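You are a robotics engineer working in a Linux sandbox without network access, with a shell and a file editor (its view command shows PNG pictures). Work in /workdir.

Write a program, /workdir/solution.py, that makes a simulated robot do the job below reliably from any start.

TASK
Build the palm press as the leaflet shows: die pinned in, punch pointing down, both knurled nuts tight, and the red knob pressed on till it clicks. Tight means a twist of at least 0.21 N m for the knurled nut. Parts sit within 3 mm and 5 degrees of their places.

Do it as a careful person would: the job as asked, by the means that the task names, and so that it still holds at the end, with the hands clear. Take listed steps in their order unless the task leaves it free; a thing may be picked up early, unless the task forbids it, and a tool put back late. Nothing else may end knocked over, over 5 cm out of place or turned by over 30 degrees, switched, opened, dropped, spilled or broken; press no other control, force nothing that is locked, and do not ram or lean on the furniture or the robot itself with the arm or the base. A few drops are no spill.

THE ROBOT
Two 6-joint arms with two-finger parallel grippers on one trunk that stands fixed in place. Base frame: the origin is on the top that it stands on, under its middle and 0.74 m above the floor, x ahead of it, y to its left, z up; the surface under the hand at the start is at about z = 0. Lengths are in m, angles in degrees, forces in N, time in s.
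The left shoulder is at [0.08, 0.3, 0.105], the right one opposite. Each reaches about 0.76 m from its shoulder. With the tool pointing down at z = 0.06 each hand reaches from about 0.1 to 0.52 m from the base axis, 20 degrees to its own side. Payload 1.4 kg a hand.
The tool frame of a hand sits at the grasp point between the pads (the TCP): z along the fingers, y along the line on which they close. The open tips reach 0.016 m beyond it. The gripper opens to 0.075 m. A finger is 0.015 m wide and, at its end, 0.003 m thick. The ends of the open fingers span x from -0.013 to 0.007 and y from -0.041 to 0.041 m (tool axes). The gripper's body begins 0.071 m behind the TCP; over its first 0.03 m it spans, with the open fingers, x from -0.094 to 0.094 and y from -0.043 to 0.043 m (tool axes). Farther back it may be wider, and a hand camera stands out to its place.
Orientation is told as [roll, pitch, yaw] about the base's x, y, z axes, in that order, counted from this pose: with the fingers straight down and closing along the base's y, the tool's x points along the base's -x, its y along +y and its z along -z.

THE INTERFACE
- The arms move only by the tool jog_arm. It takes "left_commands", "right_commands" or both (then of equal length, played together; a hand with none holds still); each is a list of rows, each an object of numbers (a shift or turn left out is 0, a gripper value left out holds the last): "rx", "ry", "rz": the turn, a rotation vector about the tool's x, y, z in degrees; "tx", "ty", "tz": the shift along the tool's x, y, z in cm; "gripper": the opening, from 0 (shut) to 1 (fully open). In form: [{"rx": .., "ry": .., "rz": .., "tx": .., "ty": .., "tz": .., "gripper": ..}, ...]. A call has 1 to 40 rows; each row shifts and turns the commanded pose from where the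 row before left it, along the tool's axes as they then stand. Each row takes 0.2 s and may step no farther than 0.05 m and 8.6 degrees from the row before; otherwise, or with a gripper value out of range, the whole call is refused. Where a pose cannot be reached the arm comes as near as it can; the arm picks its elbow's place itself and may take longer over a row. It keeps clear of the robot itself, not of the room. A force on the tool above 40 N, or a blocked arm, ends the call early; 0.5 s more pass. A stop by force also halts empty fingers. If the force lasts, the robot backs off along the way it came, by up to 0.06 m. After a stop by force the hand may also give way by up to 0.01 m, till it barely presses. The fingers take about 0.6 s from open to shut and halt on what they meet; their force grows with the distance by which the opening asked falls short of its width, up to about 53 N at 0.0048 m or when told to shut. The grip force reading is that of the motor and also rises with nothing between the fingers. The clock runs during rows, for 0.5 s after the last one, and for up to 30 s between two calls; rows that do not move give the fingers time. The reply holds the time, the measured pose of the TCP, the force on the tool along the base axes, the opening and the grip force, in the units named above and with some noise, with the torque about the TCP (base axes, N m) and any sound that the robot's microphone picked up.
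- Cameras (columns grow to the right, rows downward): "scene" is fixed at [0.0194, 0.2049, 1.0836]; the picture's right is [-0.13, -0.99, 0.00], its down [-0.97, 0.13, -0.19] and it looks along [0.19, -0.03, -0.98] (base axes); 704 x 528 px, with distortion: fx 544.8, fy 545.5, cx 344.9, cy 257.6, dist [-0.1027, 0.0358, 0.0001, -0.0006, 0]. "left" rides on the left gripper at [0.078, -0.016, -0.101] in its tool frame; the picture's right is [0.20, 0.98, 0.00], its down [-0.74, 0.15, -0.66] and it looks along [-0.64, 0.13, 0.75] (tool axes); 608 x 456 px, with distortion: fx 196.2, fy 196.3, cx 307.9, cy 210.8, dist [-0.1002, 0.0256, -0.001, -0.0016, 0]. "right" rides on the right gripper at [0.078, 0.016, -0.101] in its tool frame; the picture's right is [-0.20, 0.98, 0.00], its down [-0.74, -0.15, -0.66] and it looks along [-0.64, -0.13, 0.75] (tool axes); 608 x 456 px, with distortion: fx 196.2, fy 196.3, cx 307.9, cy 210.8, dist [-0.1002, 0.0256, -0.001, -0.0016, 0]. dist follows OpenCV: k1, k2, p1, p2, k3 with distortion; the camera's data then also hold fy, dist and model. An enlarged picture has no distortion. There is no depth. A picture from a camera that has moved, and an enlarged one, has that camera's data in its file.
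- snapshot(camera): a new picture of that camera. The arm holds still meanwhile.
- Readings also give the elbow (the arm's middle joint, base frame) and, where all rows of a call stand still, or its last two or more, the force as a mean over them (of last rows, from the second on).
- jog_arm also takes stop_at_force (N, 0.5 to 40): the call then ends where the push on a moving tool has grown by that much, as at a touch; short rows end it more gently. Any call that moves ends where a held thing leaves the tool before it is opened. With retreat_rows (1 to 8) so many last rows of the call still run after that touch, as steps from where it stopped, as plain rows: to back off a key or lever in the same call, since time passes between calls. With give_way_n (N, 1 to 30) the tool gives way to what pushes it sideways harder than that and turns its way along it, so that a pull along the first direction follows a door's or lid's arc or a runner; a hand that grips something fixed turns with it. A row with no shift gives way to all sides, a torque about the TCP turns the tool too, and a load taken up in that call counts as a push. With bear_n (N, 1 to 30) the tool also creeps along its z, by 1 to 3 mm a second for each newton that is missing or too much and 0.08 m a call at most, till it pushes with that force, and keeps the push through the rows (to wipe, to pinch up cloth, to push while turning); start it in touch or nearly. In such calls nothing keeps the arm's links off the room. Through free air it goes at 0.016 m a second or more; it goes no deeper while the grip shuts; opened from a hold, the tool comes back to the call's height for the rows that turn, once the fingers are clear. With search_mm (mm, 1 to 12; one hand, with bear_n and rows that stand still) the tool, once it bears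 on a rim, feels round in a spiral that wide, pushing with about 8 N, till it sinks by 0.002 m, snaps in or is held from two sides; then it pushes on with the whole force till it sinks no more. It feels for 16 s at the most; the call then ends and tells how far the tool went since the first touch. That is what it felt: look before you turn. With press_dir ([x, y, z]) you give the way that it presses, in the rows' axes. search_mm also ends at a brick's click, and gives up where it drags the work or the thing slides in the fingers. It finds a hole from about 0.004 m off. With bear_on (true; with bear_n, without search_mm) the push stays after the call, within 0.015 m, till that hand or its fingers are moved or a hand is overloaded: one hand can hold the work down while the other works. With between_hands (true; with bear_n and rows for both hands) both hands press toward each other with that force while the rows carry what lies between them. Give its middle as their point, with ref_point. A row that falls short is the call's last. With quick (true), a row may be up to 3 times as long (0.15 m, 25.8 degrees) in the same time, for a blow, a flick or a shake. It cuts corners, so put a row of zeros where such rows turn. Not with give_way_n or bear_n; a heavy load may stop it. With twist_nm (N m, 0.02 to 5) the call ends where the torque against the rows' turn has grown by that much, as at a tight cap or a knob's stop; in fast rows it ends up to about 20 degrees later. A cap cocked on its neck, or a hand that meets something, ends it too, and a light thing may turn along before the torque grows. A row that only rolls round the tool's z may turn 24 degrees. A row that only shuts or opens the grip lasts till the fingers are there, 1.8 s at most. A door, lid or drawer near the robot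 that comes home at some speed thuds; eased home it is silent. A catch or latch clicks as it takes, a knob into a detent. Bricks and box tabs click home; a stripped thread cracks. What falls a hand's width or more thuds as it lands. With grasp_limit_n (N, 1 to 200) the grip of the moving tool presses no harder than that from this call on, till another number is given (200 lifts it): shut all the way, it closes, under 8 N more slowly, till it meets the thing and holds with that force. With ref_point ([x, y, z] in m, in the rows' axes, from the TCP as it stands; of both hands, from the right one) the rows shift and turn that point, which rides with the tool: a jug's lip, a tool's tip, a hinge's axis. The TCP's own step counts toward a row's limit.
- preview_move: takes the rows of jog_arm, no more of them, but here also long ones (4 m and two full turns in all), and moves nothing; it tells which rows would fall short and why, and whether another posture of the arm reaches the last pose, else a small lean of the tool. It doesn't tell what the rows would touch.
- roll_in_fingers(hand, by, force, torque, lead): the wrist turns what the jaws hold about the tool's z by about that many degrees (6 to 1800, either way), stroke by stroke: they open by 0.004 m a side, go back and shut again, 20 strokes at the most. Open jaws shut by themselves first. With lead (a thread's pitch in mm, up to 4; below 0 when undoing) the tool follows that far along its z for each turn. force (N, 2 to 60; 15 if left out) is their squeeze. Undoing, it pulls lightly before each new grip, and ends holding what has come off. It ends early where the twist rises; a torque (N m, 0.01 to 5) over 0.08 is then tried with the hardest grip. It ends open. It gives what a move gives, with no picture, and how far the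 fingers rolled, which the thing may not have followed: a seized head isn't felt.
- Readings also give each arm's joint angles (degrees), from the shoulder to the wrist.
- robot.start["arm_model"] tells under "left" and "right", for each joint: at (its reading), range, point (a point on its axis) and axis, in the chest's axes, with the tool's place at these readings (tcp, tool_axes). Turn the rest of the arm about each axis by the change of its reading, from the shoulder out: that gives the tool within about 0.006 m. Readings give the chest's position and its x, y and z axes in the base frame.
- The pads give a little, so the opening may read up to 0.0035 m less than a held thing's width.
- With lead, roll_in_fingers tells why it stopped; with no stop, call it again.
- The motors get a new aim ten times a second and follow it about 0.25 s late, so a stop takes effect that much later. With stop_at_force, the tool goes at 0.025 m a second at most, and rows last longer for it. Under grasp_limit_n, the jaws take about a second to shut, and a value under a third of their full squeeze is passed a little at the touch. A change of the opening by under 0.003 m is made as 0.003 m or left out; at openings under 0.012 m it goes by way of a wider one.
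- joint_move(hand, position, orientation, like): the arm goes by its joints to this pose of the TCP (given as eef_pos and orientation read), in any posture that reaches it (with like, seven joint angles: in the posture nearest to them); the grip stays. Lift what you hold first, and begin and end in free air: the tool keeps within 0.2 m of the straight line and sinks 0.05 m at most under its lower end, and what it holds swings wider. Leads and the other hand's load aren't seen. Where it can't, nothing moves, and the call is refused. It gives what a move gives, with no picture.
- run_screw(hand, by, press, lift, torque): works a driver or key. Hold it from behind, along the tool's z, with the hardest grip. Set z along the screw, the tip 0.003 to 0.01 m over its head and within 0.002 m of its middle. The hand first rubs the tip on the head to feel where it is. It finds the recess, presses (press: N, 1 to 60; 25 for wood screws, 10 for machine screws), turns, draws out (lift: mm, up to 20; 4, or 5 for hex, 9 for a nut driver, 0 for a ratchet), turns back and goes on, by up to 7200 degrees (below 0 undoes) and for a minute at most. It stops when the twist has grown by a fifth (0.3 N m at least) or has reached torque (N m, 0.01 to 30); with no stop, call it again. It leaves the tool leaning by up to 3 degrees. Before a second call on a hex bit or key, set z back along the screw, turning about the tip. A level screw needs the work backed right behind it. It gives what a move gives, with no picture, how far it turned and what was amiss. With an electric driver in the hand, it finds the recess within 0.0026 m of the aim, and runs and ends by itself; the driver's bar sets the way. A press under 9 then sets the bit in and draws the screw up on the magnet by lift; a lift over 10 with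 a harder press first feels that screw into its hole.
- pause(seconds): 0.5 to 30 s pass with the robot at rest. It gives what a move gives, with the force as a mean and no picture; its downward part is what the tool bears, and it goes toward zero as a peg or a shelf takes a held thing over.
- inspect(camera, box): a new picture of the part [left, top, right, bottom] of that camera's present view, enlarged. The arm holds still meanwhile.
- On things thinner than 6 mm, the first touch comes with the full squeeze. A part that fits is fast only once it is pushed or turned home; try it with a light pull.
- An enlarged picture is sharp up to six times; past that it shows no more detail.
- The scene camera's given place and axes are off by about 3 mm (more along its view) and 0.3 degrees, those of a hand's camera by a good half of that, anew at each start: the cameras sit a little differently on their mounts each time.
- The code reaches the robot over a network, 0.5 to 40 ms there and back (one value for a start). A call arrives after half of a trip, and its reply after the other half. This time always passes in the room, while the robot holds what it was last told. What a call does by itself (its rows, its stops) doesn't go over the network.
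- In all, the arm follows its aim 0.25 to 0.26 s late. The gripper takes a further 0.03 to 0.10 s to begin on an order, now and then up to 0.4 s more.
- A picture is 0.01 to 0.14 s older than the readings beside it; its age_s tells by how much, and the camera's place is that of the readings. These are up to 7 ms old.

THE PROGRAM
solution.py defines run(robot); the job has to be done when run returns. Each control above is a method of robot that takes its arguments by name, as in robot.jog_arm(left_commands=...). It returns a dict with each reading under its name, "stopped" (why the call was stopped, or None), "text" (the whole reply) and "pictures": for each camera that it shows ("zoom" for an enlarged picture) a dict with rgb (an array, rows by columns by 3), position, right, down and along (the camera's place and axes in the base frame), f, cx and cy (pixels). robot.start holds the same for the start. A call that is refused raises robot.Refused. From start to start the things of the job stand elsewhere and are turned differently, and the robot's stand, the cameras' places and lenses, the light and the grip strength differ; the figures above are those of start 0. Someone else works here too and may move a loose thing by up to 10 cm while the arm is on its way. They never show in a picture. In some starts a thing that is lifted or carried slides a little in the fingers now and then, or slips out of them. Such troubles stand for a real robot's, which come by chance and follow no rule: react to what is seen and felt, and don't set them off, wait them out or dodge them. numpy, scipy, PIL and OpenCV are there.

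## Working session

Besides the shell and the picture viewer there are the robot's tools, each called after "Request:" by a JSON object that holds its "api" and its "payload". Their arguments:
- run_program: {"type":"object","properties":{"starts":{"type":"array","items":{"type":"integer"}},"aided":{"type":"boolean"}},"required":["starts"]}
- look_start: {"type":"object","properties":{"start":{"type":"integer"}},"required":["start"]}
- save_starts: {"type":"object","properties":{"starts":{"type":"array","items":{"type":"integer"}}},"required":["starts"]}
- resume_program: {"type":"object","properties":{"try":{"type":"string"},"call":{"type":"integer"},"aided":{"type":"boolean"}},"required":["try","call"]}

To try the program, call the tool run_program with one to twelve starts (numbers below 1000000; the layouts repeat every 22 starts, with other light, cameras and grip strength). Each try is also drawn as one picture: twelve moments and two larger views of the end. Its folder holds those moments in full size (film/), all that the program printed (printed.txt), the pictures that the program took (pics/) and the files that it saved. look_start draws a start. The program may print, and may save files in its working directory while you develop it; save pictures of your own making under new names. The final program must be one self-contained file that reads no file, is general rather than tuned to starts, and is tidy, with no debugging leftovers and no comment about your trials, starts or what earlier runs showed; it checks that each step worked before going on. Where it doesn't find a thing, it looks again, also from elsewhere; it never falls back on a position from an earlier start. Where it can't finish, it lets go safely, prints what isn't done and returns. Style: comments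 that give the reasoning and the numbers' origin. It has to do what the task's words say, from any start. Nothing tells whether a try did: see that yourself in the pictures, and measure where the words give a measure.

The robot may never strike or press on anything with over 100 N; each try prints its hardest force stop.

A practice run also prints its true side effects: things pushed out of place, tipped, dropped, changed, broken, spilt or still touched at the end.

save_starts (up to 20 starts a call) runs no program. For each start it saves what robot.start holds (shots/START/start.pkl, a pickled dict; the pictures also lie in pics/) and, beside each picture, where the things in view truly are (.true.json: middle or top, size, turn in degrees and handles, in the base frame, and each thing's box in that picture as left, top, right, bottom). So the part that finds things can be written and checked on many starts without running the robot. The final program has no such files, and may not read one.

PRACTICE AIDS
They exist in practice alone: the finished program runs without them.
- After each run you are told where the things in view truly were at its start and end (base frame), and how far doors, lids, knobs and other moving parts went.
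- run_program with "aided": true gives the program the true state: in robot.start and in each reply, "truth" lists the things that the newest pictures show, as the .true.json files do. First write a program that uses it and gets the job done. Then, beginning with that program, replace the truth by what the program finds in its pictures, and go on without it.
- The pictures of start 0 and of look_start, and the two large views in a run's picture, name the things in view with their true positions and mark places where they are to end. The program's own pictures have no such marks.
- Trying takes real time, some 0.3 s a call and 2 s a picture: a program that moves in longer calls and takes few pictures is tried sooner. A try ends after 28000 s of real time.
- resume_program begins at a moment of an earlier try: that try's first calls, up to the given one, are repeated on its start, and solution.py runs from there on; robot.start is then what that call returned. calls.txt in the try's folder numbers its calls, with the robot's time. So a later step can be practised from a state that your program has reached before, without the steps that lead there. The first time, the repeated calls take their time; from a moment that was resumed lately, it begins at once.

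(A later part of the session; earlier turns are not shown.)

```bash
cd /workdir/dev; sed -n 301,600p src/70_handling.py
```

```text
    """Measure how the part sits in the fingers. It may have slid or turned along the pads."""
    thing, tool = arm.held, arm.pose
    kind, thing.T = thing.kind, tool @ arm.grip
    if kind is SPRING:
        # The pads centre it, and its bore leaves 2.5 mm of play on the stud for what it may slide.
        arm.grip = shift(y=-apply(arm.grip, kind.middle)[1]) @ arm.grip
        return
    picture = arm.look(thing.corners, 12)
    picture.hiders += [(other.kind.solids, other.T) for other in table.things if other.built]
    reaches = (14, 10, 7, 5, 3, 3, 2)
    T, agreement, _ = fit(kind.solids, thing.T, [picture], spread(1.5, 1.0, 1.5, 1.5), reaches, kind.middle)
    note("held", picture, kind, T, ag=agreement, moved=between(thing.T, T), grip=apply(inv(tool) @ T, kind.middle))
    keep_held(picture, arm, T)
    expected = thing.agreement or 0.6
    if agreement < 0.85 * expected or norm(between(thing.T, T)[:3]) > 1.5 * MM:
        axes = np.kron(np.eye(2), tool[:3, :3])
        along_pads = axes @ np.diag(np.r_[np.array([3, 0.7, 3]) * MM, np.array([1, 5, 1]) * DEG] ** 2) @ axes.T
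        pinch, to_beat = apply(inv(thing.T), tool[:3, 3]), agreement + 0.08
        for tip, down in itertools.product((0, 7, -7, 15, -15, 24, -24), (0, 3, 6, 10)):
            if abs(tip) > 10 and agreement > 0.8 * expected:
                break
            start = tool @ pose(ry(tip * DEG), -down * MM * tool[2, :3] * [1, 0, 1]) @ arm.grip
            slid, merit, _ = fit(kind.solids, start, [picture], along_pads, reaches, pinch)
            if merit > max(to_beat, agreement + 0.02):
                T, agreement = slid, merit
        note("slid", picture, kind, T, ag=agreement, moved=between(thing.T, T), grip=apply(inv(tool) @ T, kind.middle))
    if agreement < max(0.3, 0.45 * expected):
        raise Trouble(f"the {kind.name} does not sit in the fingers as it was taken")
    thing.T, thing.agreement, arm.grip = T, agreement, inv(tool) @ T


def pick(table, arm, thing, grip):
    gap = min(grip.width + SPARE_GAP, FULL_GAP)
    table.travel(arm, arm.error.joints(grip.over(thing.T, LIFT))[0], gap)
    covariance = measure_lying(table, arm, thing, doubt_of(thing.T, 5, 4) + spread(0, 1.7, 0.5, 0), 15 * MM)
    arm.line(grip.over(thing.T, 20 * MM))
    if thing.kind is not SPRING:    # from this near its coils would be taken for its rims
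        measure_lying(table, arm, thing, covariance + spread(1, 0.5, 0.3, 0.3), 3 * MM)
    arm.line(grip.over(thing.T, 2 * MM), 6 * MM)
    arm.settle(thing.T @ grip.T, 0.8 * MM)
    before = arm.pose
    arm.width = grip.width
    arm.set_gap(grip.width + 3 * MM)
    arm.set_gap(grip.width - SQUEEZE, 3 * MM)
    note("shut", gap=arm.opening, force=arm.reply[arm.side + "_grip_force"], aim=between(thing.T @ grip.T, before),
         pulled=between(before, arm.pose))
    if not arm.holding:
        raise NotThere(f"the fingers closed to {arm.opening / MM:.0f} mm on the {thing.kind.name}", thing)
    arm.held, arm.grip, thing.agreement, thing.score = thing, inv(arm.pose) @ thing.T, 0.0, 2.0
    measure_held(table, arm)
    arm.line(raised(arm.pose, LIFT), 6 * MM)
    if not arm.holding:
        raise Trouble(f"the {thing.kind.name} stayed behind")
    if table.floor(thing.middle):
        table.withdraw(arm)


def lower(arm, goal, height, step):
    """Go down the line over `goal` to this height; False if the part is held up on the way."""
    for _ in range(30):
        now = arm.height_over(goal)
        if now < height + 1.5 * MM:
            return True
        aim = max(height, now - step)
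        arm.line(raised(goal, aim) @ inv(arm.grip), 3 * MM, free=False)
        note("lower", aim=aim, off=between(raised(goal, aim), arm.pose @ arm.grip), force=arm.reply[arm.side + "_contact_force"], push=arm.push)
        astray = norm(between(goal, arm.pose @ arm.grip)[:2])
        if astray > 6 * MM:
            raise Trouble(f"the {arm.held.kind.name} is pushed {astray / MM:.0f} mm aside")
        if arm.height_over(goal) - aim > 0.7 * (now - aim) and arm.push > 6 * MM:
            break
    return False


def let_go(table, arm, T):
    """Stop pushing, open the fingers a little and go up; the part is left at T."""
    relaxed = arm.joints(arm.pose)[0] + arm.bias
    arm.send([relaxed + arm.bearing(arm.q)])
    # The lead that bore the part's weight goes as the fingers open.
    arm.send([relaxed] * 3, arm.opening + np.array([0.5, 1, 1]) * (LET_GO + 2 * MM))
    arm.held.T, arm.held = T, None
    table.withdraw(arm)


def set_down(table, arm, goal):
    """Put the held part on the table at about this pose.

    Unless it stands upright there, it may still roll or tip; then it is forgotten, and the place
    where to look for it is returned.
    """
    thing = arm.held
    table.travel(arm, arm.error.joints(raised(goal, LIFT) @ inv(arm.grip))[0])
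    above = raised(goal, 10 * MM) @ inv(arm.grip)
    arm.line(above, 6 * MM)
    arm.settle(above, 1.5 * MM)
    # The table's height is known to a few millimetres here, so feel for it.
    lower(arm, goal, -10 * MM, 3 * MM)
    let_go(table, arm, raised(arm.pose @ arm.grip, -arm.height_over(goal)))
    if tipped(thing.kind, goal) < 3 * DEG and abs(thing.corners[:, 2].min()) < 3 * MM:
        return None
    return table.lose(thing, thing.middle)


def put_aside(table, arm):
    """Set the held part down on a free spot, if the arm can in one of its resting poses."""
    thing, grip = arm.held, Grip(inv(arm.grip), arm.width)
    thing.T = arm.pose @ arm.grip
    goals = [goal for _, _, goal in ways_to_set_down(arm, thing.kind, thing.T, grip)]
    goals.sort(key=lambda goal: tipped(thing.kind, goal))
    for goal in [*goals, thing.kind.resting(thing.T[:3, :3])]:
        poses = [place @ goal for place in placings(free_spots(table, thing))]
        q = joints_above(arm, [T @ grip.T for T in poses], np.linspace(0, LIFT, 4))
        for k in np.argsort(-comfort(q), kind="stable")[:20]:
            if comfort(q[k]) > 0 and table.clearance(arm, q[k], arm.width, table.standing()).min() > -MM:
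                return set_down(table, arm, poses[k])
    raise Trouble(f"there is no place to set the {thing.kind.name} down")


# ---------------------------------------------------------------- seating

def stud_points(table):
    """For each stud, points on its tip and its foot."""
    return [apply(table.base.T, np.array([(x + dx, y + dy, z) for z in (POST_TOP + 8, STUD_TOP)
                                          for dx, dy in ((4, 0), (-4, 0), (0, 4), (0, -4))]) * MM)
            for x, y in POSTS]


def with_press(table, arm, picture):
    """Tell the picture about the parts that are built in or held."""
    if arm.held:
        arm.held.T = arm.pose @ arm.grip
    picture.hiders = picture.hiders + [(t.kind.solids, t.T) for t in table.things
                                       if t.built or t is arm.held]
    return picture


def sight_press(table, arm, doubt):
    """Correct the hand's pose, which may be `doubt` mm off, by pictures of the base and the studs."""
    view = with_press(table, arm, arm.view())
    studs = [points for points in stud_points(table) if view.shows(points).mean() > 0.3]
    pictures = [arm.look(table.base.corners)] + [arm.look(points, 12) for points in studs]
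    camera, agreement, _ = locate_camera(
        table, [with_press(table, arm, picture) for picture in pictures], [table.base.T],
        spread(doubt, doubt, doubt / 4, doubt / 4), (16, 10, 6, 4, 3, 2))
    # Built-in parts cover much of the base; few edges suffice if they lie just where they should.
    moved = norm(apply(arm.view().T @ inv(camera), table.base.middle) - table.base.middle)
    if agreement < (0.25 if moved < 2 * doubt * MM else 0.4):
        raise NotThere("the press is not where it was seen", table.base)
    arm.fix = camera @ inv(arm.error.tool(arm.q)[0] @ arm.error.seat())


def beside(table, arm, tool):
    """A pose near `tool` from which the held part does not cover the studs."""
    def studs_in_view(T):
        view = arm.view(T)
        view.hiders = [(arm.held.kind.solids, T @ arm.grip)]
        return with_press(table, arm, view).shows(np.vstack(stud_points(table))).mean()

    options = [tool @ shift(y=y * MM) for y in (0, 25, -25, 35, -35)]
    options = [T for T in options if joint_room(arm.joints(T))[0] > DEG and table.clearance(
        arm, arm.joints(T), arm.width, table.standing(), arm.load)[0] > 6 * MM] or [tool]
    return max(options, key=lambda T: studs_in_view(T) - 8 * norm(T[:3, 3] - tool[:3, 3]))


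def hover(table, arm, seat, goal):
    """Carry the part over its seat, steered by pictures of it and of the press."""
    waiting = beside(table, arm, raised(goal, seat.hover) @ inv(arm.grip))
    table.travel(arm, arm.error.joints(waiting)[0])
    arm.settle(waiting, 2.5 * MM)
    measure_held(table, arm)
    sight_press(table, arm, 2)
    above = raised(goal, seat.hover) @ inv(arm.grip)
    arm.line(above, 6 * MM)
    arm.settle(above, 1 * MM if seat.hover > seat.entries[0] + 20 * MM else 2.5 * MM)


def line_up(table, arm, seat, goal, entry):
    """Look again, and bring the part's marks to 2.5 mm over what they have to enter."""
    measure_held(table, arm)
    sight_press(table, arm, 0.6)
    above = raised(goal, entry + 2.5 * MM) @ inv(arm.grip)
    arm.line(above, 4 * MM)
    arm.settle(above, 0.5 * MM, apply(arm.grip, seat.marks))
    note("start", off=between(above, arm.pose))


def centre_on_stud(arm, above):
    """Touch the stud inside the held ring from four sides; the middle tells how the ring truly sits."""
    for axis in rz(heading_of(arm.pose)).T[:2]:
        touches = []
        for sense in (1, -1):
            # The play is 2.5 mm each way, the ring may be as far off, and friction takes 2 mm.
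            arm.line(pose(at=sense * 7 * MM * axis) @ above @ inv(arm.grip), 3 * MM, free=False)
            touches.append((apply(arm.pose @ arm.grip, (0, 0, 8 * MM)) - above[:3, 3]) @ axis)
        note("touch", a=touches[0], b=touches[1])
        arm.grip = inv(arm.pose) @ pose(at=-np.mean(touches) * axis) @ arm.pose @ arm.grip
    arm.line(above @ inv(arm.grip), 3 * MM)
    arm.settle(above @ inv(arm.grip), 0.5 * MM, apply(arm.grip, [(0, 0, 0)]))


def enter(table, arm, seat, goal, entry, depth):
    """Get the part past one thing that it has to slip over or into, down to `depth` over its seat."""
    def past():
        return arm.height_over(goal) < max(entry - 4 * MM, depth + 1.5 * MM)

    # A ring that has the stud inside it cannot be far off, so it is tried without another look.
    on_stud = seat.slides and entry < seat.entries[0]
    for attempt, aside in enumerate((0, 3.5, -7, 10.5, -14)):
        if not on_stud:
            if seat.kind is SPRING:
                # It is not measured in the fingers, so try to either side along the pads.
                arm.grip = shift(aside * MM) @ arm.grip
            line_up(table, arm, seat, goal, entry)
        elif attempt:
            centre_on_stud(arm, raised(goal, arm.height_over(goal)))
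        if lower(arm, goal, depth, 4 * MM) or past():
            return
        rim = max(arm.height_over(goal), entry)
        # The robot's own search takes a spring's giving way for the hole.
        if seat.kind is not SPRING or attempt > 1:
            arm.feel_for_hole()
            note("felt", off=between(goal, arm.pose @ arm.grip), text=arm.reply["stopped"])
            if past():
                return
        arm.line(raised(goal, rim + 3.5 * MM) @ inv(arm.grip), 4 * MM, free=False)
    raise Trouble(f"the {seat.kind.name} does not go in")


def insert(table, arm, seat, goal, release):
    """Lower the part over or into each thing that it meets, down to `release` over its seat."""
    def go_down(height, short):
        if not lower(arm, goal, height, 15 * MM) and arm.height_over(goal) > height + short:
            raise Trouble(f"the {seat.kind.name} is held up {arm.height_over(goal) / MM:.0f} mm over its place")

    for entry in seat.entries[seat.entries >= release]:
        go_down(entry + 4 * MM, 8 * MM)
        enter(table, arm, seat, goal, entry, max(release, entry - 6 * MM))
    # A ring that is on its post finds the rest of the way by itself.
    go_down(release, 50 * MM if seat.slides else 5 * MM)
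    note("down", by=arm.height_over(goal))


def seen_at(table, arm, thing, T, higher):
    """Look for a part at pose T in the press, or up to so much higher. Returns its pose, or None."""
    kind = thing.kind

    def shown(tool):
        view = among_things(table, arm, arm.view(tool), thing)
        return view.shows(apply(T, kind.skin)).mean()

    def best_fit(starts):
        picture = arm.look(np.vstack([apply(start, kind.corners) for start in starts]), 10)
        among_things(table, arm, picture, thing)
        seen, agreement = max((fit(kind.solids, start, [picture], spread(1, 2.5, 1.5, 1.5), (14, 10, 7, 5, 3, 3, 2),
                                   kind.middle)[:2] for start in starts), key=lambda result: result[1])
        note("after", picture, kind, seen, ag=agreement, off=between(T, seen), shown=shown(arm.pose))
        return seen, agreement

    others = sorted(views_of_base(table, arm), key=lambda q: -shown(arm.error.tool(q)[0]))[:2]
    elsewhere = [*(raised(T, height) for height in np.arange(0, higher, 5 * MM)),
                 *(pose(at=rz(angle) @ [4 * MM, 0, 0]) @ raised(T, height)
                   for angle in np.arange(4) * np.pi / 2 for height in (0, 5 * MM))]
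    found = [(None, 0.35)]
    for q in [None] * int(shown(arm.pose) > 0.4) + others:
        if q is not None:
            table.travel(arm, q, FULL_GAP)
        sight_press(table, arm, 2)
        seen, agreement = best_fit([T])
        if agreement > 0.35 and norm(apply(seen, kind.middle) - apply(T, kind.middle)) < 2.7 * MM:
            return seen
        found.append(best_fit(elsewhere))
    return max(found, key=lambda result: result[1])[0]
```

```bash
cd /workdir/dev; cat src/80_fastening.py src/90_job.py; cat t_x.py
```

```text
# ---------------------------------------------------------------- screwing on a nut

# Twists in N m, over what the wrist's friction shows while the nut runs free. The job asks for
# 0.21; the margin is for the reading's error.
TWIST_AIM, TWIST_ENOUGH = 0.48, 0.33


def twist_home(arm, goal, idle):
    """Wind the soft wrist up 3 degrees at a time. Returns the greatest twist that the nut bore."""
    start, axis, borne = arm.pose, pose(at=goal[:3, 3]), 0.0
    for angle in np.arange(3, 46, 3) * DEG:
        aim = axis @ spin(-angle) @ inv(axis) @ start
        if joint_room(arm.joints(aim))[0] < DEG:
            break
        stopped = arm.send(arm.joints(aim)[[0, 0, 0]] + arm.bias)
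        twist, lag = arm.reply[arm.side + "_torque"][2] - idle, between(aim, arm.pose)[5]
        note("twist", twist=str(round(twist, 2)), lag=lag / DEG, why=stopped)
        # A twist that is real also bends the wrist, by about 11 degrees for each N m.
        if lag > 2.5 * DEG:
            borne = max(borne, twist)
        if stopped or borne > TWIST_AIM:
            break
    arm.go_slack()
    return borne


def screw_on(table, arm, seat, goal):
    """Set the held nut on its stud and run it down, in clockwise strokes as long as the arm makes."""
    def turned(angles):
        # The pads are long enough to hold the nut all along its 7 mm of thread from one height.
        return arm.joints([raised(goal, 3 * MM) @ spin(angle) @ inv(arm.grip) for angle in angles])

    def now():
        return yaw_of(inv(goal) @ arm.pose @ arm.grip)

    def swing(angle):
        """With open fingers, turn the hand round the stud to this angle."""
        arm.set_gap(arm.width + 9 * MM, 30 * MM)
        path = turned(np.linspace(now(), angle, int(abs(angle - now()) / (8 * DEG)) + 2)[1:])
        # A swing that ends short only makes the next stroke shorter.
        with contextlib.suppress(Trouble):
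            arm.follow(path)

    def regrip(angle):
        swing(angle)
        arm.set_gap(arm.width - SQUEEZE, 30 * MM)
        if not arm.holding:
            raise Trouble("the nut is no longer on its stud")

    line_up(table, arm, seat, goal, seat.entries[0])
    lower(arm, goal, 0, 3 * MM)
    note("on stud", by=arm.height_over(goal))
    angles = np.arange(120, -150, -6) * DEG
    q = turned(angles)
    barred = (comfort(q[:, None]) < 0.3) | (
        table.clearance(arm, np.nan_to_num(q), arm.width + 9 * MM, table.standing()) < 0)
    first = angles[barred & (angles > 0)].min(initial=126 * DEG) - 6 * DEG
    last = angles[barred & (angles < 0)].max(initial=-150 * DEG) + 6 * DEG
    if last > -45 * DEG:
        raise Trouble("the hand has no room to turn the nut")
    start, total, borne, idle = 0, 0, 0, []
    # The thread is 5.5 turns long.
    while total < 9 * 2 * np.pi and borne < TWIST_ENOUGH:
        stroke = turned(np.arange(start, last - DEG, -6 * DEG))
        stopped = arm.send(arm.with_lead(stroke, free=False), twist_nm=0.3)
        total += max(start - now(), 30 * DEG)
        note("stroke", total=total / DEG, tq=str(arm.reply[arm.side + "_torque"][2]), why=stopped, off=between(goal, arm.pose @ arm.grip))
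        if stopped:
            regrip(min(first, last + 70 * DEG))
            borne = twist_home(arm, goal, np.clip(np.median(idle or [0.15]), 0.05, 0.3))
        else:
            idle.append(arm.reply[arm.side + "_torque"][2])
        if borne < TWIST_ENOUGH:
            regrip(start := first)
    if borne < TWIST_ENOUGH:
        raise Trouble("the nut turns without getting tight")
    swing(0)
    print(f"The nut is tight: it bore {borne:.2f} N m after {total / (2 * np.pi):.1f} turns.")


# ---------------------------------------------------------------- pressing on the knob

def bear_down(arm, T, force):
    """Push the held part, whose pose is to stay T, straight down with this force.

    The wrist is far softer than the shoulder, so a command that merely lies lower would tip the
    hand. Instead each joint is led by the torque that this force asks of it.
    """
    q = arm.joints(T @ inv(arm.grip))[0]
    if joint_room(q) < 0:
        raise Trouble(f"the {arm.side} arm cannot press there")
    lead = arm.lifting(q, -force)
    aim = q + arm.bias + lead + arm.slack * np.clip(lead / (0.5 * DEG), -1, 1)
    return arm.send(np.linspace(inverse(arm.side, arm.command)[0], aim, 4)[[1, 2, 3, 3]])


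def press_on(table, arm, seat, goal):
    """Slip the held knob over the rod's tip and press, harder by 3 N a step, till it clicks."""
    insert(table, arm, seat, goal, 0)
    heard, force = len(arm.sounds), 1
    # 28 N here reads as about 31 N, safely under the robot's own stop at 40 N.
    while force < 28 and not {"snap", "click"} & set(arm.sounds[heard:]):
        force += 3
        stopped = bear_down(arm, raised(goal, arm.height_over(goal)), force)
        note("press", force=force, off=between(goal, arm.pose @ arm.grip), f=arm.reply[arm.side + "_contact_force"], why=stopped, heard=arm.sounds[heard:])
        if stopped:
            break
    # The ram has sunk on its springs; let it rise again gently.
    for force in range(force - 4, -1, -4):
        bear_down(arm, raised(goal, arm.height_over(goal)), force)
    if not {"snap", "click"} & set(arm.sounds[heard:]):
        raise Trouble("the knob does not click")


# ---------------------------------------------------------------- the job

def seats_of(table):
    """The leaflet's steps in their order, with heights from the sizes of the parts below each."""
    def on_posts(kind, z, entries, **options):
        return [Seat(table, kind, x, y, z, entries, **options) for x, y in POSTS]

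    def holes(z):
        return [(0, POST_Y, z), (0, -POST_Y, z)]

    # A ring meets first the stud's tip and then the post's shoulder, 21 mm lower.
    return [Seat(table, DIE, POST_X, 0, PLATE_TOP, [5.5], [(-18, 0, 0), (18, 0, 0)], hover=85),
            Seat(table, PIN, PIN_X, 0, 12.6, [17, 11.4], hover=75, flat=0.7),
            *on_posts(COLLAR, 24, [124, 103], slides=True),
            *on_posts(SPRING, 44, [104, 83], slides=True),
            Seat(table, RAM, POST_X, 0, 68, [64, 43], holes(16), flat=0.7),
            *on_posts(SPACER, 98, [50, 29], slides=True),
            Seat(table, CROSSHEAD, POST_X, 0, 128, [20], holes(0)),
            *on_posts(NUT, 140, [8], flat=0.03),
            Seat(table, ROD, POST_X, 0, 98, [42, 8], flat=0.7),
            Seat(table, KNOB, POST_X, 0, 171, [12], hover=8)]


def loose_ones(table, kind, near):
    """The parts of a kind that are still to go in; looks for one, first near a point, if none is known."""
    def known():
        return [thing for thing in table.best(kind) if not thing.built]

    if near is not None:
        look_over(table, [kind], near, 0.16)
    for _ in range(2):
        if not known():
            table.astray.add(kind)
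            look_over(table, [kind])
    if not known():
        raise Trouble(f"no {kind.name} is to be seen")
    # One that lies in the press has to be out of the way first.
    return [thing for thing in known() if table.floor(thing.middle)] or known()


def take(table, plan, thing):
    """Pick the part; a posture in which that went wrong is avoided from then on."""
    posture = plan.arm.error.joints(thing.T @ plan.grip.T)[0]
    try:
        pick(table, plan.arm, thing, plan.grip)
    except Trouble as trouble:
        if not isinstance(trouble, NotThere):
            plan.arm.shunned.append(posture)
        raise


def fetch(table, seat, near):
    """Take a part for this seat; one that no grip brings there is first set down another way.

    Returns the arm and the planned pose in the press.
    """
    for _ in range(6):
        loose, seatings = loose_ones(table, seat.kind, near), {}
        plan, thing = max(((plan_direct(table, thing, thing.T, seat, seatings), thing) for thing in loose),
                          key=lambda pair: pair[0].merit)
        relay = Plan()
        if plan.merit < 0.12:
            relay, other = max(((plan_relay(table, thing, seat, seatings), thing) for thing in loose),
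                               key=lambda pair: pair[0].merit)
        for p, t in [(plan, thing)] + ([(relay, other)] if relay.merit else []): note("=====plan" if p is plan else "=====relay", kind=seat.kind, merit=p.merit * 1000, at=t.middle, lean=round(lean_of(t.T) / DEG), how=p.arm and (p.arm.side, p.grip.key[0], round(tilt_of(t.T @ p.grip.T) / DEG), round(heading_of(t.T @ p.grip.T) / DEG), round(tilt_of(p.goal @ p.grip.T) / DEG), round(heading_of(p.goal @ p.grip.T) / DEG), round(lean_of(p.goal) / DEG)), release=p.release)
        if plan.merit > 0.3 * relay.merit:
            take(table, plan, thing)
            return plan.arm, plan.goal
        if not relay.merit:
            break
        take(table, relay, other)
        near = set_down(table, relay.arm, relay.goal)
    raise NotThere(f"no grip brings the {seat.kind.name} to its place", thing)


def place(table, arm, seat, goal, release):
    """Build the held part in, let go of it and make sure by a picture that it sits."""
    thing = arm.held
    hover(table, arm, seat, goal)
    if seat.kind is NUT:
        screw_on(table, arm, seat, goal)
    elif seat.kind is KNOB:
        press_on(table, arm, seat, goal)
    else:
        insert(table, arm, seat, goal, release)
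    let_go(table, arm, goal)
    confirm(table, arm, seat, thing, goal)


def confirm(table, arm, seat, thing, goal):
    """Count the part as built in if a picture shows it in its place; else note where it is."""
    thing.T = goal
    seen = seen_at(table, arm, thing, goal, seat.entries[0] + 5 * MM)
    if seen is None:
        table.astray.add(thing.kind)
        raise NotThere(f"the {thing.kind.name} is not seen in its place", thing)
    off = norm(apply(seen, thing.kind.middle) - thing.middle)
    # A nut that has tightened and a knob that has clicked are home, and must not be pulled at.
    thing.built = off < 3 * MM or thing.kind in (NUT, KNOB)
    if thing.kind is ROD or not thing.built:
        thing.T = seen
    if not thing.built:
        raise Trouble(f"the {thing.kind.name} sits {off / MM:.0f} mm off its place")


def fell_home(table, seat, near):
    """Whether a part that slipped out right over its seat has dropped into it."""
    if seat.kind in (NUT, KNOB) or norm(near[:2] - seat.T[:2, 3]) > 25 * MM:
        return False
    thing = Thing(seat.kind, seat.T)
    table.things.append(thing)
    confirm(table, min(table.arms, key=lambda arm: norm(arm.pose[:3, 3] - near)), seat, thing, seat.T)
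    return True


def recover(table, trouble):
    """Bring the hands clear after a trouble. Returns where a part that is gone was last, and if it fell."""
    near, fell = None, False
    if isinstance(trouble, NotThere) and trouble.thing in table.things and trouble.thing is not table.base:
        near = trouble.thing.middle
        table.things.remove(trouble.thing)
        table.disproved.append(trouble.thing)
    for arm in table.arms:
        if arm.held and not arm.holding:
            near, fell = table.lose(arm.held, apply(arm.pose @ arm.grip, arm.held.kind.middle)), True
            arm.held = None
        if table.clearance(arm, arm.q, arm.opening, table.standing(), arm.load)[0] < 15 * MM or arm.pose[2, 3] < 0.1:
            arm.go_slack()
            if not arm.held:
                arm.set_gap(max(arm.opening, arm.width + LET_GO))
            table.withdraw(arm)
            arm.go_slack()
    return near, fell


def build_in(table, seat):
    """One step of the leaflet, tried again after whatever went wrong."""
    near, misses, trouble = None, 0, None
    if seat.kind is KNOB:
        # The rod has play in its socket, so the knob goes to where its tip was seen.
        seat.T[:2, 3] = apply(table.best(ROD)[0].T, (0, 0, 85 * MM))[:2]
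    for _ in range(12):
        try:
            if trouble:
                last, trouble = trouble, None
                (near, fell), misses = recover(table, last), misses + 1
                if fell and fell_home(table, seat, near):
                    return
            arm, planned = next((arm for arm in table.arms if arm.held), None), []
            if arm is None:
                arm, goal = fetch(table, seat, near)
                planned, misses = [goal], 0
            merit, goal, release = plan_seating(table, arm, seat, Grip(inv(arm.grip), arm.width), arm.held, planned)
            note("seating", merit=merit * 1000, release=release)
            if merit and misses < 2:
                return place(table, arm, seat, goal, release)
            near = put_aside(table, arm)
        except Trouble as error:
            print(f"Trouble with the {seat.kind.name}: {error}.")
            note("TROUBLE", why=str(error))
            trouble = error
    if trouble:
        recover(table, trouble)
    raise Trouble(f"the {seat.kind.name} could not be built in")


def clear_hands(table):
    """Set down what is held and draw both arms in, as far as that can be done."""
    for arm in table.arms:
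        try:
            if arm.held:
                put_aside(table, arm)
            table.park(arm)
        except (Trouble, arm.robot.Refused) as trouble:
            print(f"The {arm.side} arm stays where it is: {trouble}.")


def run(robot):
    table, left = Table(robot), ["every part"]
    try:
        set_up(table)
        seats = seats_of(table)
        for number, seat in enumerate(seats):
            left = [later.kind.name for later in seats[number:]]
            save_state(table, number)
            build_in(table, seat)
        print("The press is built.")
    except (Trouble, robot.Refused) as trouble:
        print(f"Stopped: {trouble}. Not built in: {', '.join(left)}.")
    clear_hands(table)
_run=run
def run(robot):
    robot=NOTE['robot']=Rec(robot,limit=3200,calls=1800);NOTE['keep']=True;NOTE['log']=open('log.txt','w');t0=time.process_time()
    try: _run(robot)
    except (Exception,Watchdog) as e: print('CRASH',repr(e),traceback.format_exc()[-700:])
    print('cpu',round(time.process_time()-t0),'real',round(time.time()-robot.t0))
```

```bash
cd /workdir/dev; cat o_71.py; cat aid.py | head -120; cat tl.sh
```

```text
from lib import *
class N: n=0
NOTE['robot']=N()
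run=sys.argv[1];fs=sorted(int(f[:-4]) for f in os.listdir('/workdir/runs/%s/st'%run))
tb,num=load_state(run,fs[int(sys.argv[2])]);seat=seats_of(tb)[num]
thing=[t for t in tb.best(seat.kind) if not t.built][0];print(thing.middle*1000,[a.error.terms[10:13]*1000 for a in tb.arms])
for merit,arm,grip,path in reachable_grips(tb,thing,thing.T,ANY_TILT):
    gap=grip.width+SPARE_GAP;skin=hand_skin(arm.side,gap)
    ko=nearest(carried(forward(arm.side,path)[0],skin),KEPT_OUT).min()
    P=carried(arm.error.tool(path),skin)
    foot=nearest(P,[tb.bodies(a)[0] for a in tb.arms]).min();th=nearest(P,tb.standing(thing)).min();oth=nearest(P,tb.bodies(tb.other(arm),PARKED)).min()
    if ko>-.008: print(arm.side,grip.key[0],'h%d t%d'%(heading_of(thing.T@grip.T)/DEG,tilt_of(thing.T@grip.T)/DEG),'m%.2f ko %.0f foot %.0f things %.0f other %.0f all %.0f floor %.0f'%(merit,ko*1e3,foot*1e3,th*1e3,oth*1e3,tb.clearance(arm,path,gap,tb.standing(thing),floor=False).min()*1e3,P[...,2].min()*1e3),'%.2f'%pick_merit(tb,arm,thing,thing.T,grip,path))
# ---- development helpers
import pickle,time,json,os,sys,traceback
np.set_printoptions(precision=2,suppress=True,linewidth=220)
NAMES={'brass die':DIE,'red die pin':PIN,'brass collar':COLLAR,'yellow press spring':SPRING,'white spacer':SPACER,'ram plate':RAM,'green crosshead':CROSSHEAD,'knurled nut':NUT,'push rod':ROD,'red palm knob':KNOB,'pin block':BLOCK,'wooden rest':REST,'leaflet':LEAFLET,'press base':BASE}
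def from_truth(t):
    k=NAMES.get(t['name'])
    if k is None:
        k=SPOOL if 'spool' in t['name'] else ROLL if 'roll' in t['name'] or 'webbing' in t['name'] else None
        if k is None: return None
    yaw=t['yaw']*DEG+(0 if k in(BLOCK,REST) else np.pi/2);c=np.array(t['centre'])
    if k is LEAFLET: return Thing(k,shift(c[0],c[1])@spin(yaw)@shift(-.029)@k.rests[0])
    return Thing(k,pose(rz(yaw),c-rz(yaw)@k.middle))
def true_things(reply): return [x for x in map(from_truth,reply['truth']) if x]
def drawn(pic,items,scale=1):
    im=cv2.resize(pic.rgb[...,::-1],None,fx=scale,fy=scale,interpolation=cv2.INTER_CUBIC)
    for solids,T in items:
        for u in outline(solids,T,pic,3)[1]: cv2.circle(im,tuple(np.round(((u+.5)*scale-.5)*16).astype(int)),8,(255,0,255),-1,cv2.LINE_AA,4)
    return im
def mm(d): return np.r_[d[:3]*1000,d[3:]/DEG]
class Watchdog(BaseException): pass
class Rec:
    """records all calls (without pixels: those are in pics/)"""
    def __init__(s,robot,limit=900,calls=1500):
        import signal
        def ring(*a): raise Watchdog('WATCHDOG alarm')
        try: signal.signal(signal.SIGALRM,ring);signal.alarm(limit+60)
        except Exception as e: print('no alarm',e)
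        s.t0=time.time();s.limit=limit;s.calls=calls
        s.robot=robot;s.start=robot.start;s.Refused=robot.Refused;s.f=open('rec.pkl','wb');s.n=0;s.dump('start',{},robot.start)
    def dump(s,name,kw,r):
        r=dict(r)
        if 'pictures' in r: r['pictures']={c:{k:v for k,v in p.items() if k!='rgb'} for c,p in r['pictures'].items()}
        pickle.dump((s.n,name,kw,r),s.f);s.f.flush()
    def __getattr__(s,name):
        def call(**kw):
            if time.time()-s.t0>s.limit or s.n>s.calls: raise Watchdog('WATCHDOG %d calls %d s'%(s.n,time.time()-s.t0))
            s.n+=1;r=getattr(s.robot,name)(**kw);s.dump(name,kw,r);return r
        return call
def load_rec(folder):
    f=open(folder+'/rec.pkl','rb');out=[]
    while True:
        try: out.append(pickle.load(f))
        except EOFError: break
    files=sorted((x for x in os.listdir(folder+'/pics') if x.endswith('.png') and not x.startswith('000_')),key=lambda x:int(x.split('_')[0]));k=0
    for n,name,kw,r in out:
        for c,p in (r.get('pictures') or {}).items():
            if n==0: p['file']=f'{folder}/pics/000_{c}.png'
            elif k<len(files): p['file']=f'{folder}/pics/{files[k]}';k+=1
    return out
def with_pixels(folder,e):
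    r=dict(e[3])
    if r.get('pictures'): r['pictures']={c:dict(p,rgb=cv2.imread(p['file'])[...,::-1].copy()) for c,p in r['pictures'].items()}
    return r
class Replay:
    class Refused(Exception): pass
    class End(BaseException): pass
    def __init__(s,folder,until=None):
        s.folder=folder;s.log=load_rec(folder);s.start=with_pixels(folder,s.log[0]);s.n=0;s.until=until
    def __getattr__(s,name):
        def call(**kw):
            s.n+=1
            if s.n>=len(s.log) or s.n==s.until or s.log[s.n][1]!=name: raise Replay.End(s.n)
            return with_pixels(s.folder,s.log[s.n])
        return call

NOTE=dict(n=0,robot=None,save=True)
def note(what,picture=None,kind=None,T=None,**kw):
    def f(v):
        if isinstance(v,np.ndarray): return str(mm(v) if v.shape==(6,) else v*1000)
        if isinstance(v,(float,np.floating)): return '%.1fmm'%(v*1000) if abs(v)<.2 and v!=0 else '%.2f'%v
        return str(v)
    n=NOTE['robot'].n if NOTE['robot'] else 0
    if picture is not None and NOTE['save']:
        NOTE['n']+=1;os.makedirs('n',exist_ok=True);im=drawn(picture,[(kind.solids,T)] if kind else [])
        cv2.imwrite('n/%03d_%s.jpg'%(NOTE['n'],what),im[::-1,::-1] if picture.rgb.shape[1]<700 else im);what+='#%d'%NOTE['n']
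    print(n,what,kind.name if kind else '',*(k+'='+f(v) for k,v in kw.items()),flush=True,file=NOTE.get('log') or sys.stdout)

class _P(pickle.Pickler):
    def persistent_id(s,o):
        if o is NOTE['robot']: return 'robot'
        if isinstance(o,(Kind,list)) and any(v is o for v in (HAND_BODY,*LOOSE,BASE,LEAFLET,ARM_FOOT,ARM_LINK,WHOLE_HAND)) or (isinstance(o,type) and o.__name__ in globals() and globals()[o.__name__] is o and o.__module__==Thing.__module__):
            for k,v in globals().items():
                if v is o: return k
class _U(pickle.Unpickler):
    def persistent_load(s,k): return NOTE['robot'] if k=='robot' else globals()[k]
def save_state(*x):
    n=NOTE['robot'].n;os.makedirs('st',exist_ok=True)
    for a in x[0].arms+[x[0].scene]: a.lens.hiders=[];a.lens.smooth=None;a.lens.rgb=a.lens.rgb[:1]
    for a in x[0].arms: a.reply={k:v for k,v in a.reply.items() if k!='pictures'}
    _P(open('st/%d.pkl'%n,'wb')).dump(x);note('state',x=x[1:])
def load_state(run,n):
    NOTE['robot'].n=n
    return _U(open('/workdir/runs/%s/st/%d.pkl'%(run,n),'rb')).load()

def keep_view(what,pic,kind,T):
    "saves a picture with its camera for fitting sizes later"
    os.makedirs('v',exist_ok=True);NOTE['v']=NOTE.get('v',0)+1
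    d=dict(rgb=pic.rgb,right=pic.T[:3,0],down=pic.T[:3,1],along=pic.T[:3,2],position=pic.eye,f=pic.focal[0],fy=pic.focal[1],cx=pic.centre[0],cy=pic.centre[1])
    arm=NOTE['arm']
    pickle.dump(dict(what=what,pic=d,grey=pic.grey,kind=kind.name,T=T,tool=arm.pose,opening=arm.opening),open('v/%03d_%s_%s.pkl'%(NOTE['v'],what,kind.name.replace(' ','')),'wb'))
def load_views(pattern):
    import glob;out=[]
    for f in sorted(glob.glob(pattern)):
        v=pickle.load(open(f,'rb'));p=v['pic']=Picture(v['pic']);p.grey=v['grey'];v['file']=f
        p.hiders=[(HAND_BODY,v['tool'])]+[(pieces,v['tool']@shift(y=sign*(v['opening']/2-MM))) for sign,pieces in FINGERS.items()];out.append(v)
    return out

def keep_patch(pic,paint,patch):
    "saves a picture with pose and hiders for tuning the search offline"
    if not NOTE.get('keep'): return
    os.makedirs('v',exist_ok=True);NOTE['v']=NOTE.get('v',0)+1
    import copy;p=copy.copy(pic);p.smooth=None
    if paint is not None and pic.dist.any(): p=None
    _P(open('v/%03d.pkl'%NOTE['v'],'wb')).dump((p,paint,patch))
def keep_held(pic,arm,T):
    if not NOTE.get('keep'): return
    os.makedirs('h',exist_ok=True);import copy;p=copy.copy(pic);p.smooth=None;p.rgb=None
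    _P(open('h/%d.pkl'%NOTE['robot'].n,'wb')).dump((p,arm.held.kind,arm.held.T,T,arm.pose))
def load_patch(f):
    p,paint,patch=_U(open(f,'rb')).load()
#!/bin/bash
# tl.sh RUN from to : log lines between two call numbers
awk -v a=$2 -v b=$3 '$1>=a && $1<=b' /workdir/runs/$1/log.txt | grep -v "${4:-guess#}" | awk '{k=$2;sub(/#.*/,"",k); if(k=="base"&&$1==p)next; p=(k=="base")?$1:-1; print}' | cut -c1-${5:-200}
```

Request:
{"api": "look_start", "payload": {"start": 71}}

```text
t: 0.0
left_eef_pos: [0.3984, 0.2947, 0.1164]
left_orientation: [-0.5, 0.3, 0.1]
left_contact_force: [0.3, -0.3, -0.5]
left_torque: [0.02, -0.04, 0.02]
left_finger_gap: 0.0751
left_grip_force: 0.1
left_joint angles: [0.5, 25.1, 0.0, 76.0, 79.3, 89.5, 0.6]
left_elbow: [0.1921, 0.299, 0.344]
right_eef_pos: [0.3993, -0.2948, 0.1209]
right_orientation: [0.6, 1.0, -0.1]
right_contact_force: [-0.1, 0.9, -0.3]
right_torque: [0.01, 0.0, 0.02]
right_finger_gap: 0.0751
right_grip_force: 0.1
right_joint angles: [0.5, 26.0, 0.0, 73.6, 81.3, 89.4, 0.6]
right_elbow: [0.1961, -0.2992, 0.3419]
chest position: [0.0001, -0.0001, 0.1051]
chest axes: [[1.0, 0.0, 0.0], [0.0, 1.0, 0.0], [0.0, 0.0, 1.0]]
pictures: runs/034_start71/pics/000_scene.png, runs/034_start71/pics/000_right.png, runs/034_start71/pics/000_left.png
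```

View /workdir/runs/034_start71/pics/000_scene.png

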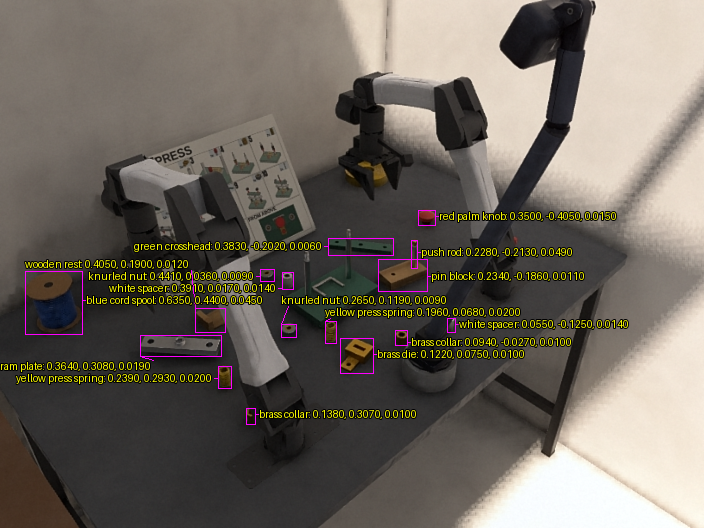

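```bash
cd /workdir/dev; python3 o_71.py 033_start71 -1 | head -60
```

```text
[130.87 305.18   9.94] [array([ 0.  ,  0.  , -0.96]), array([-10.18,  -1.41,  -1.52])]
left 0 h60 t-19 m0.84 ko -5 foot 4 things 30 other 30 all -10 floor 3 0.00
left 0 h45 t-29 m0.80 ko -8 foot 7 things 23 other 30 all -8 floor 3 0.00
left 0 h60 t-29 m0.80 ko -0 foot 4 things 30 other 30 all -5 floor 3 0.00
left 0 h0 t-36 m0.77 ko -4 foot 12 things -7 other 30 all -19 floor 3 0.00
left 0 h15 t-36 m0.77 ko -3 foot 13 things -7 other 30 all -16 floor 3 0.00
left 0 h-14 t-36 m0.77 ko -7 foot 10 things -6 other 30 all -24 floor 3 0.00
left 0 h30 t-37 m0.77 ko -1 foot 11 things 5 other 30 all -9 floor 3 0.00
left 0 h45 t-36 m0.77 ko 1 foot 7 things 23 other 30 all -1 floor 3 0.00
left 0 h60 t-37 m0.77 ko 5 foot 4 things 30 other 30 all -2 floor 3 0.00
left 0 h75 t-37 m0.77 ko -4 foot 3 things 30 other 30 all -9 floor 3 0.00
left 0 h45 t-43 m0.74 ko 9 foot 7 things 23 other 30 all -1 floor -10 0.00
left 0 h-44 t-43 m0.74 ko -5 foot 6 things 5 other 30 all -21 floor -10 0.00
left 0 h60 t-44 m0.74 ko 6 foot 5 things 30 other 30 all 2 floor -10 0.00
left 0 h75 t-44 m0.74 ko -3 foot 4 things 30 other 30 all -6 floor -10 0.00
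left 0 h-29 t-44 m0.72 ko 1 foot 9 things -9 other 30 all -21 floor -10 0.00
left 0 h30 t-43 m0.67 ko 12 foot 12 things 5 other 30 all -7 floor -10 0.00
left 0 h-14 t-43 m0.66 ko 8 foot 14 things -8 other 30 all -19 floor -10 0.00
left 0 h15 t-44 m0.63 ko 12 foot 17 things -9 other 30 all -12 floor -10 0.00
left 0 h0 t-43 m0.63 ko 11 foot 19 things -7 other 30 all -14 floor -10 0.00
left 2 h60 t-19 m0.08 ko -5 foot 5 things 30 other 30 all -13 floor 11 0.00
left 2 h45 t-29 m0.08 ko -4 foot 8 things 25 other 30 all -4 floor 11 0.00
left 2 h60 t-29 m0.08 ko 0 foot 5 things 30 other 30 all -7 floor 11 0.00
left 2 h60 t-37 m0.08 ko 4 foot 5 things 30 other 30 all -3 floor 11 0.00
left 2 h75 t-37 m0.08 ko -6 foot 3 things 30 other 30 all -11 floor 11 0.00
left 2 h45 t-36 m0.07 ko 6 foot 8 things 24 other 30 all 0 floor 11 0.00
left 2 h75 t-44 m0.07 ko -3 foot 4 things 30 other 30 all -8 floor -2 0.00
left 2 h-29 t-36 m0.07 ko -8 foot 10 things -6 other 30 all -23 floor 11 0.00
left 2 h-59 t-44 m0.07 ko -5 foot 4 things 24 other 30 all -20 floor -2 0.00
left 2 h30 t-37 m0.07 ko 3 foot 13 things 5 other 30 all -8 floor 11 0.00
left 2 h-14 t-36 m0.07 ko -2 foot 15 things -5 other 30 all -23 floor 11 0.00
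left 2 h15 t-36 m0.06 ko 2 foot 18 things -7 other 30 all -15 floor 11 0.00
left 2 h0 t-36 m0.06 ko 1 foot 19 things -5 other 30 all -18 floor 11 0.00
left 2 h60 t-44 m0.06 ko 6 foot 5 things 30 other 30 all 0 floor -2 0.00
left 2 h-44 t-43 m0.06 ko -0 foot 7 things 5 other 30 all -21 floor -2 0.00
left 2 h45 t-43 m0.05 ko 10 foot 9 things 23 other 30 all -0 floor -2 0.00
left 2 h-29 t-44 m0.05 ko 6 foot 10 things -9 other 30 all -20 floor -2 0.00
left 2 h30 t-43 m0.05 ko 15 foot 13 things 5 other 30 all -6 floor -2 0.00
left 2 h-14 t-43 m0.04 ko 12 foot 15 things -7 other 30 all -18 floor -2 0.00
left 2 h15 t-44 m0.04 ko 16 foot 18 things -8 other 30 all -11 floor -2 0.00
left 2 h0 t-43 m0.04 ko 16 foot 20 things -6 other 30 all -13 floor -2 0.00
```

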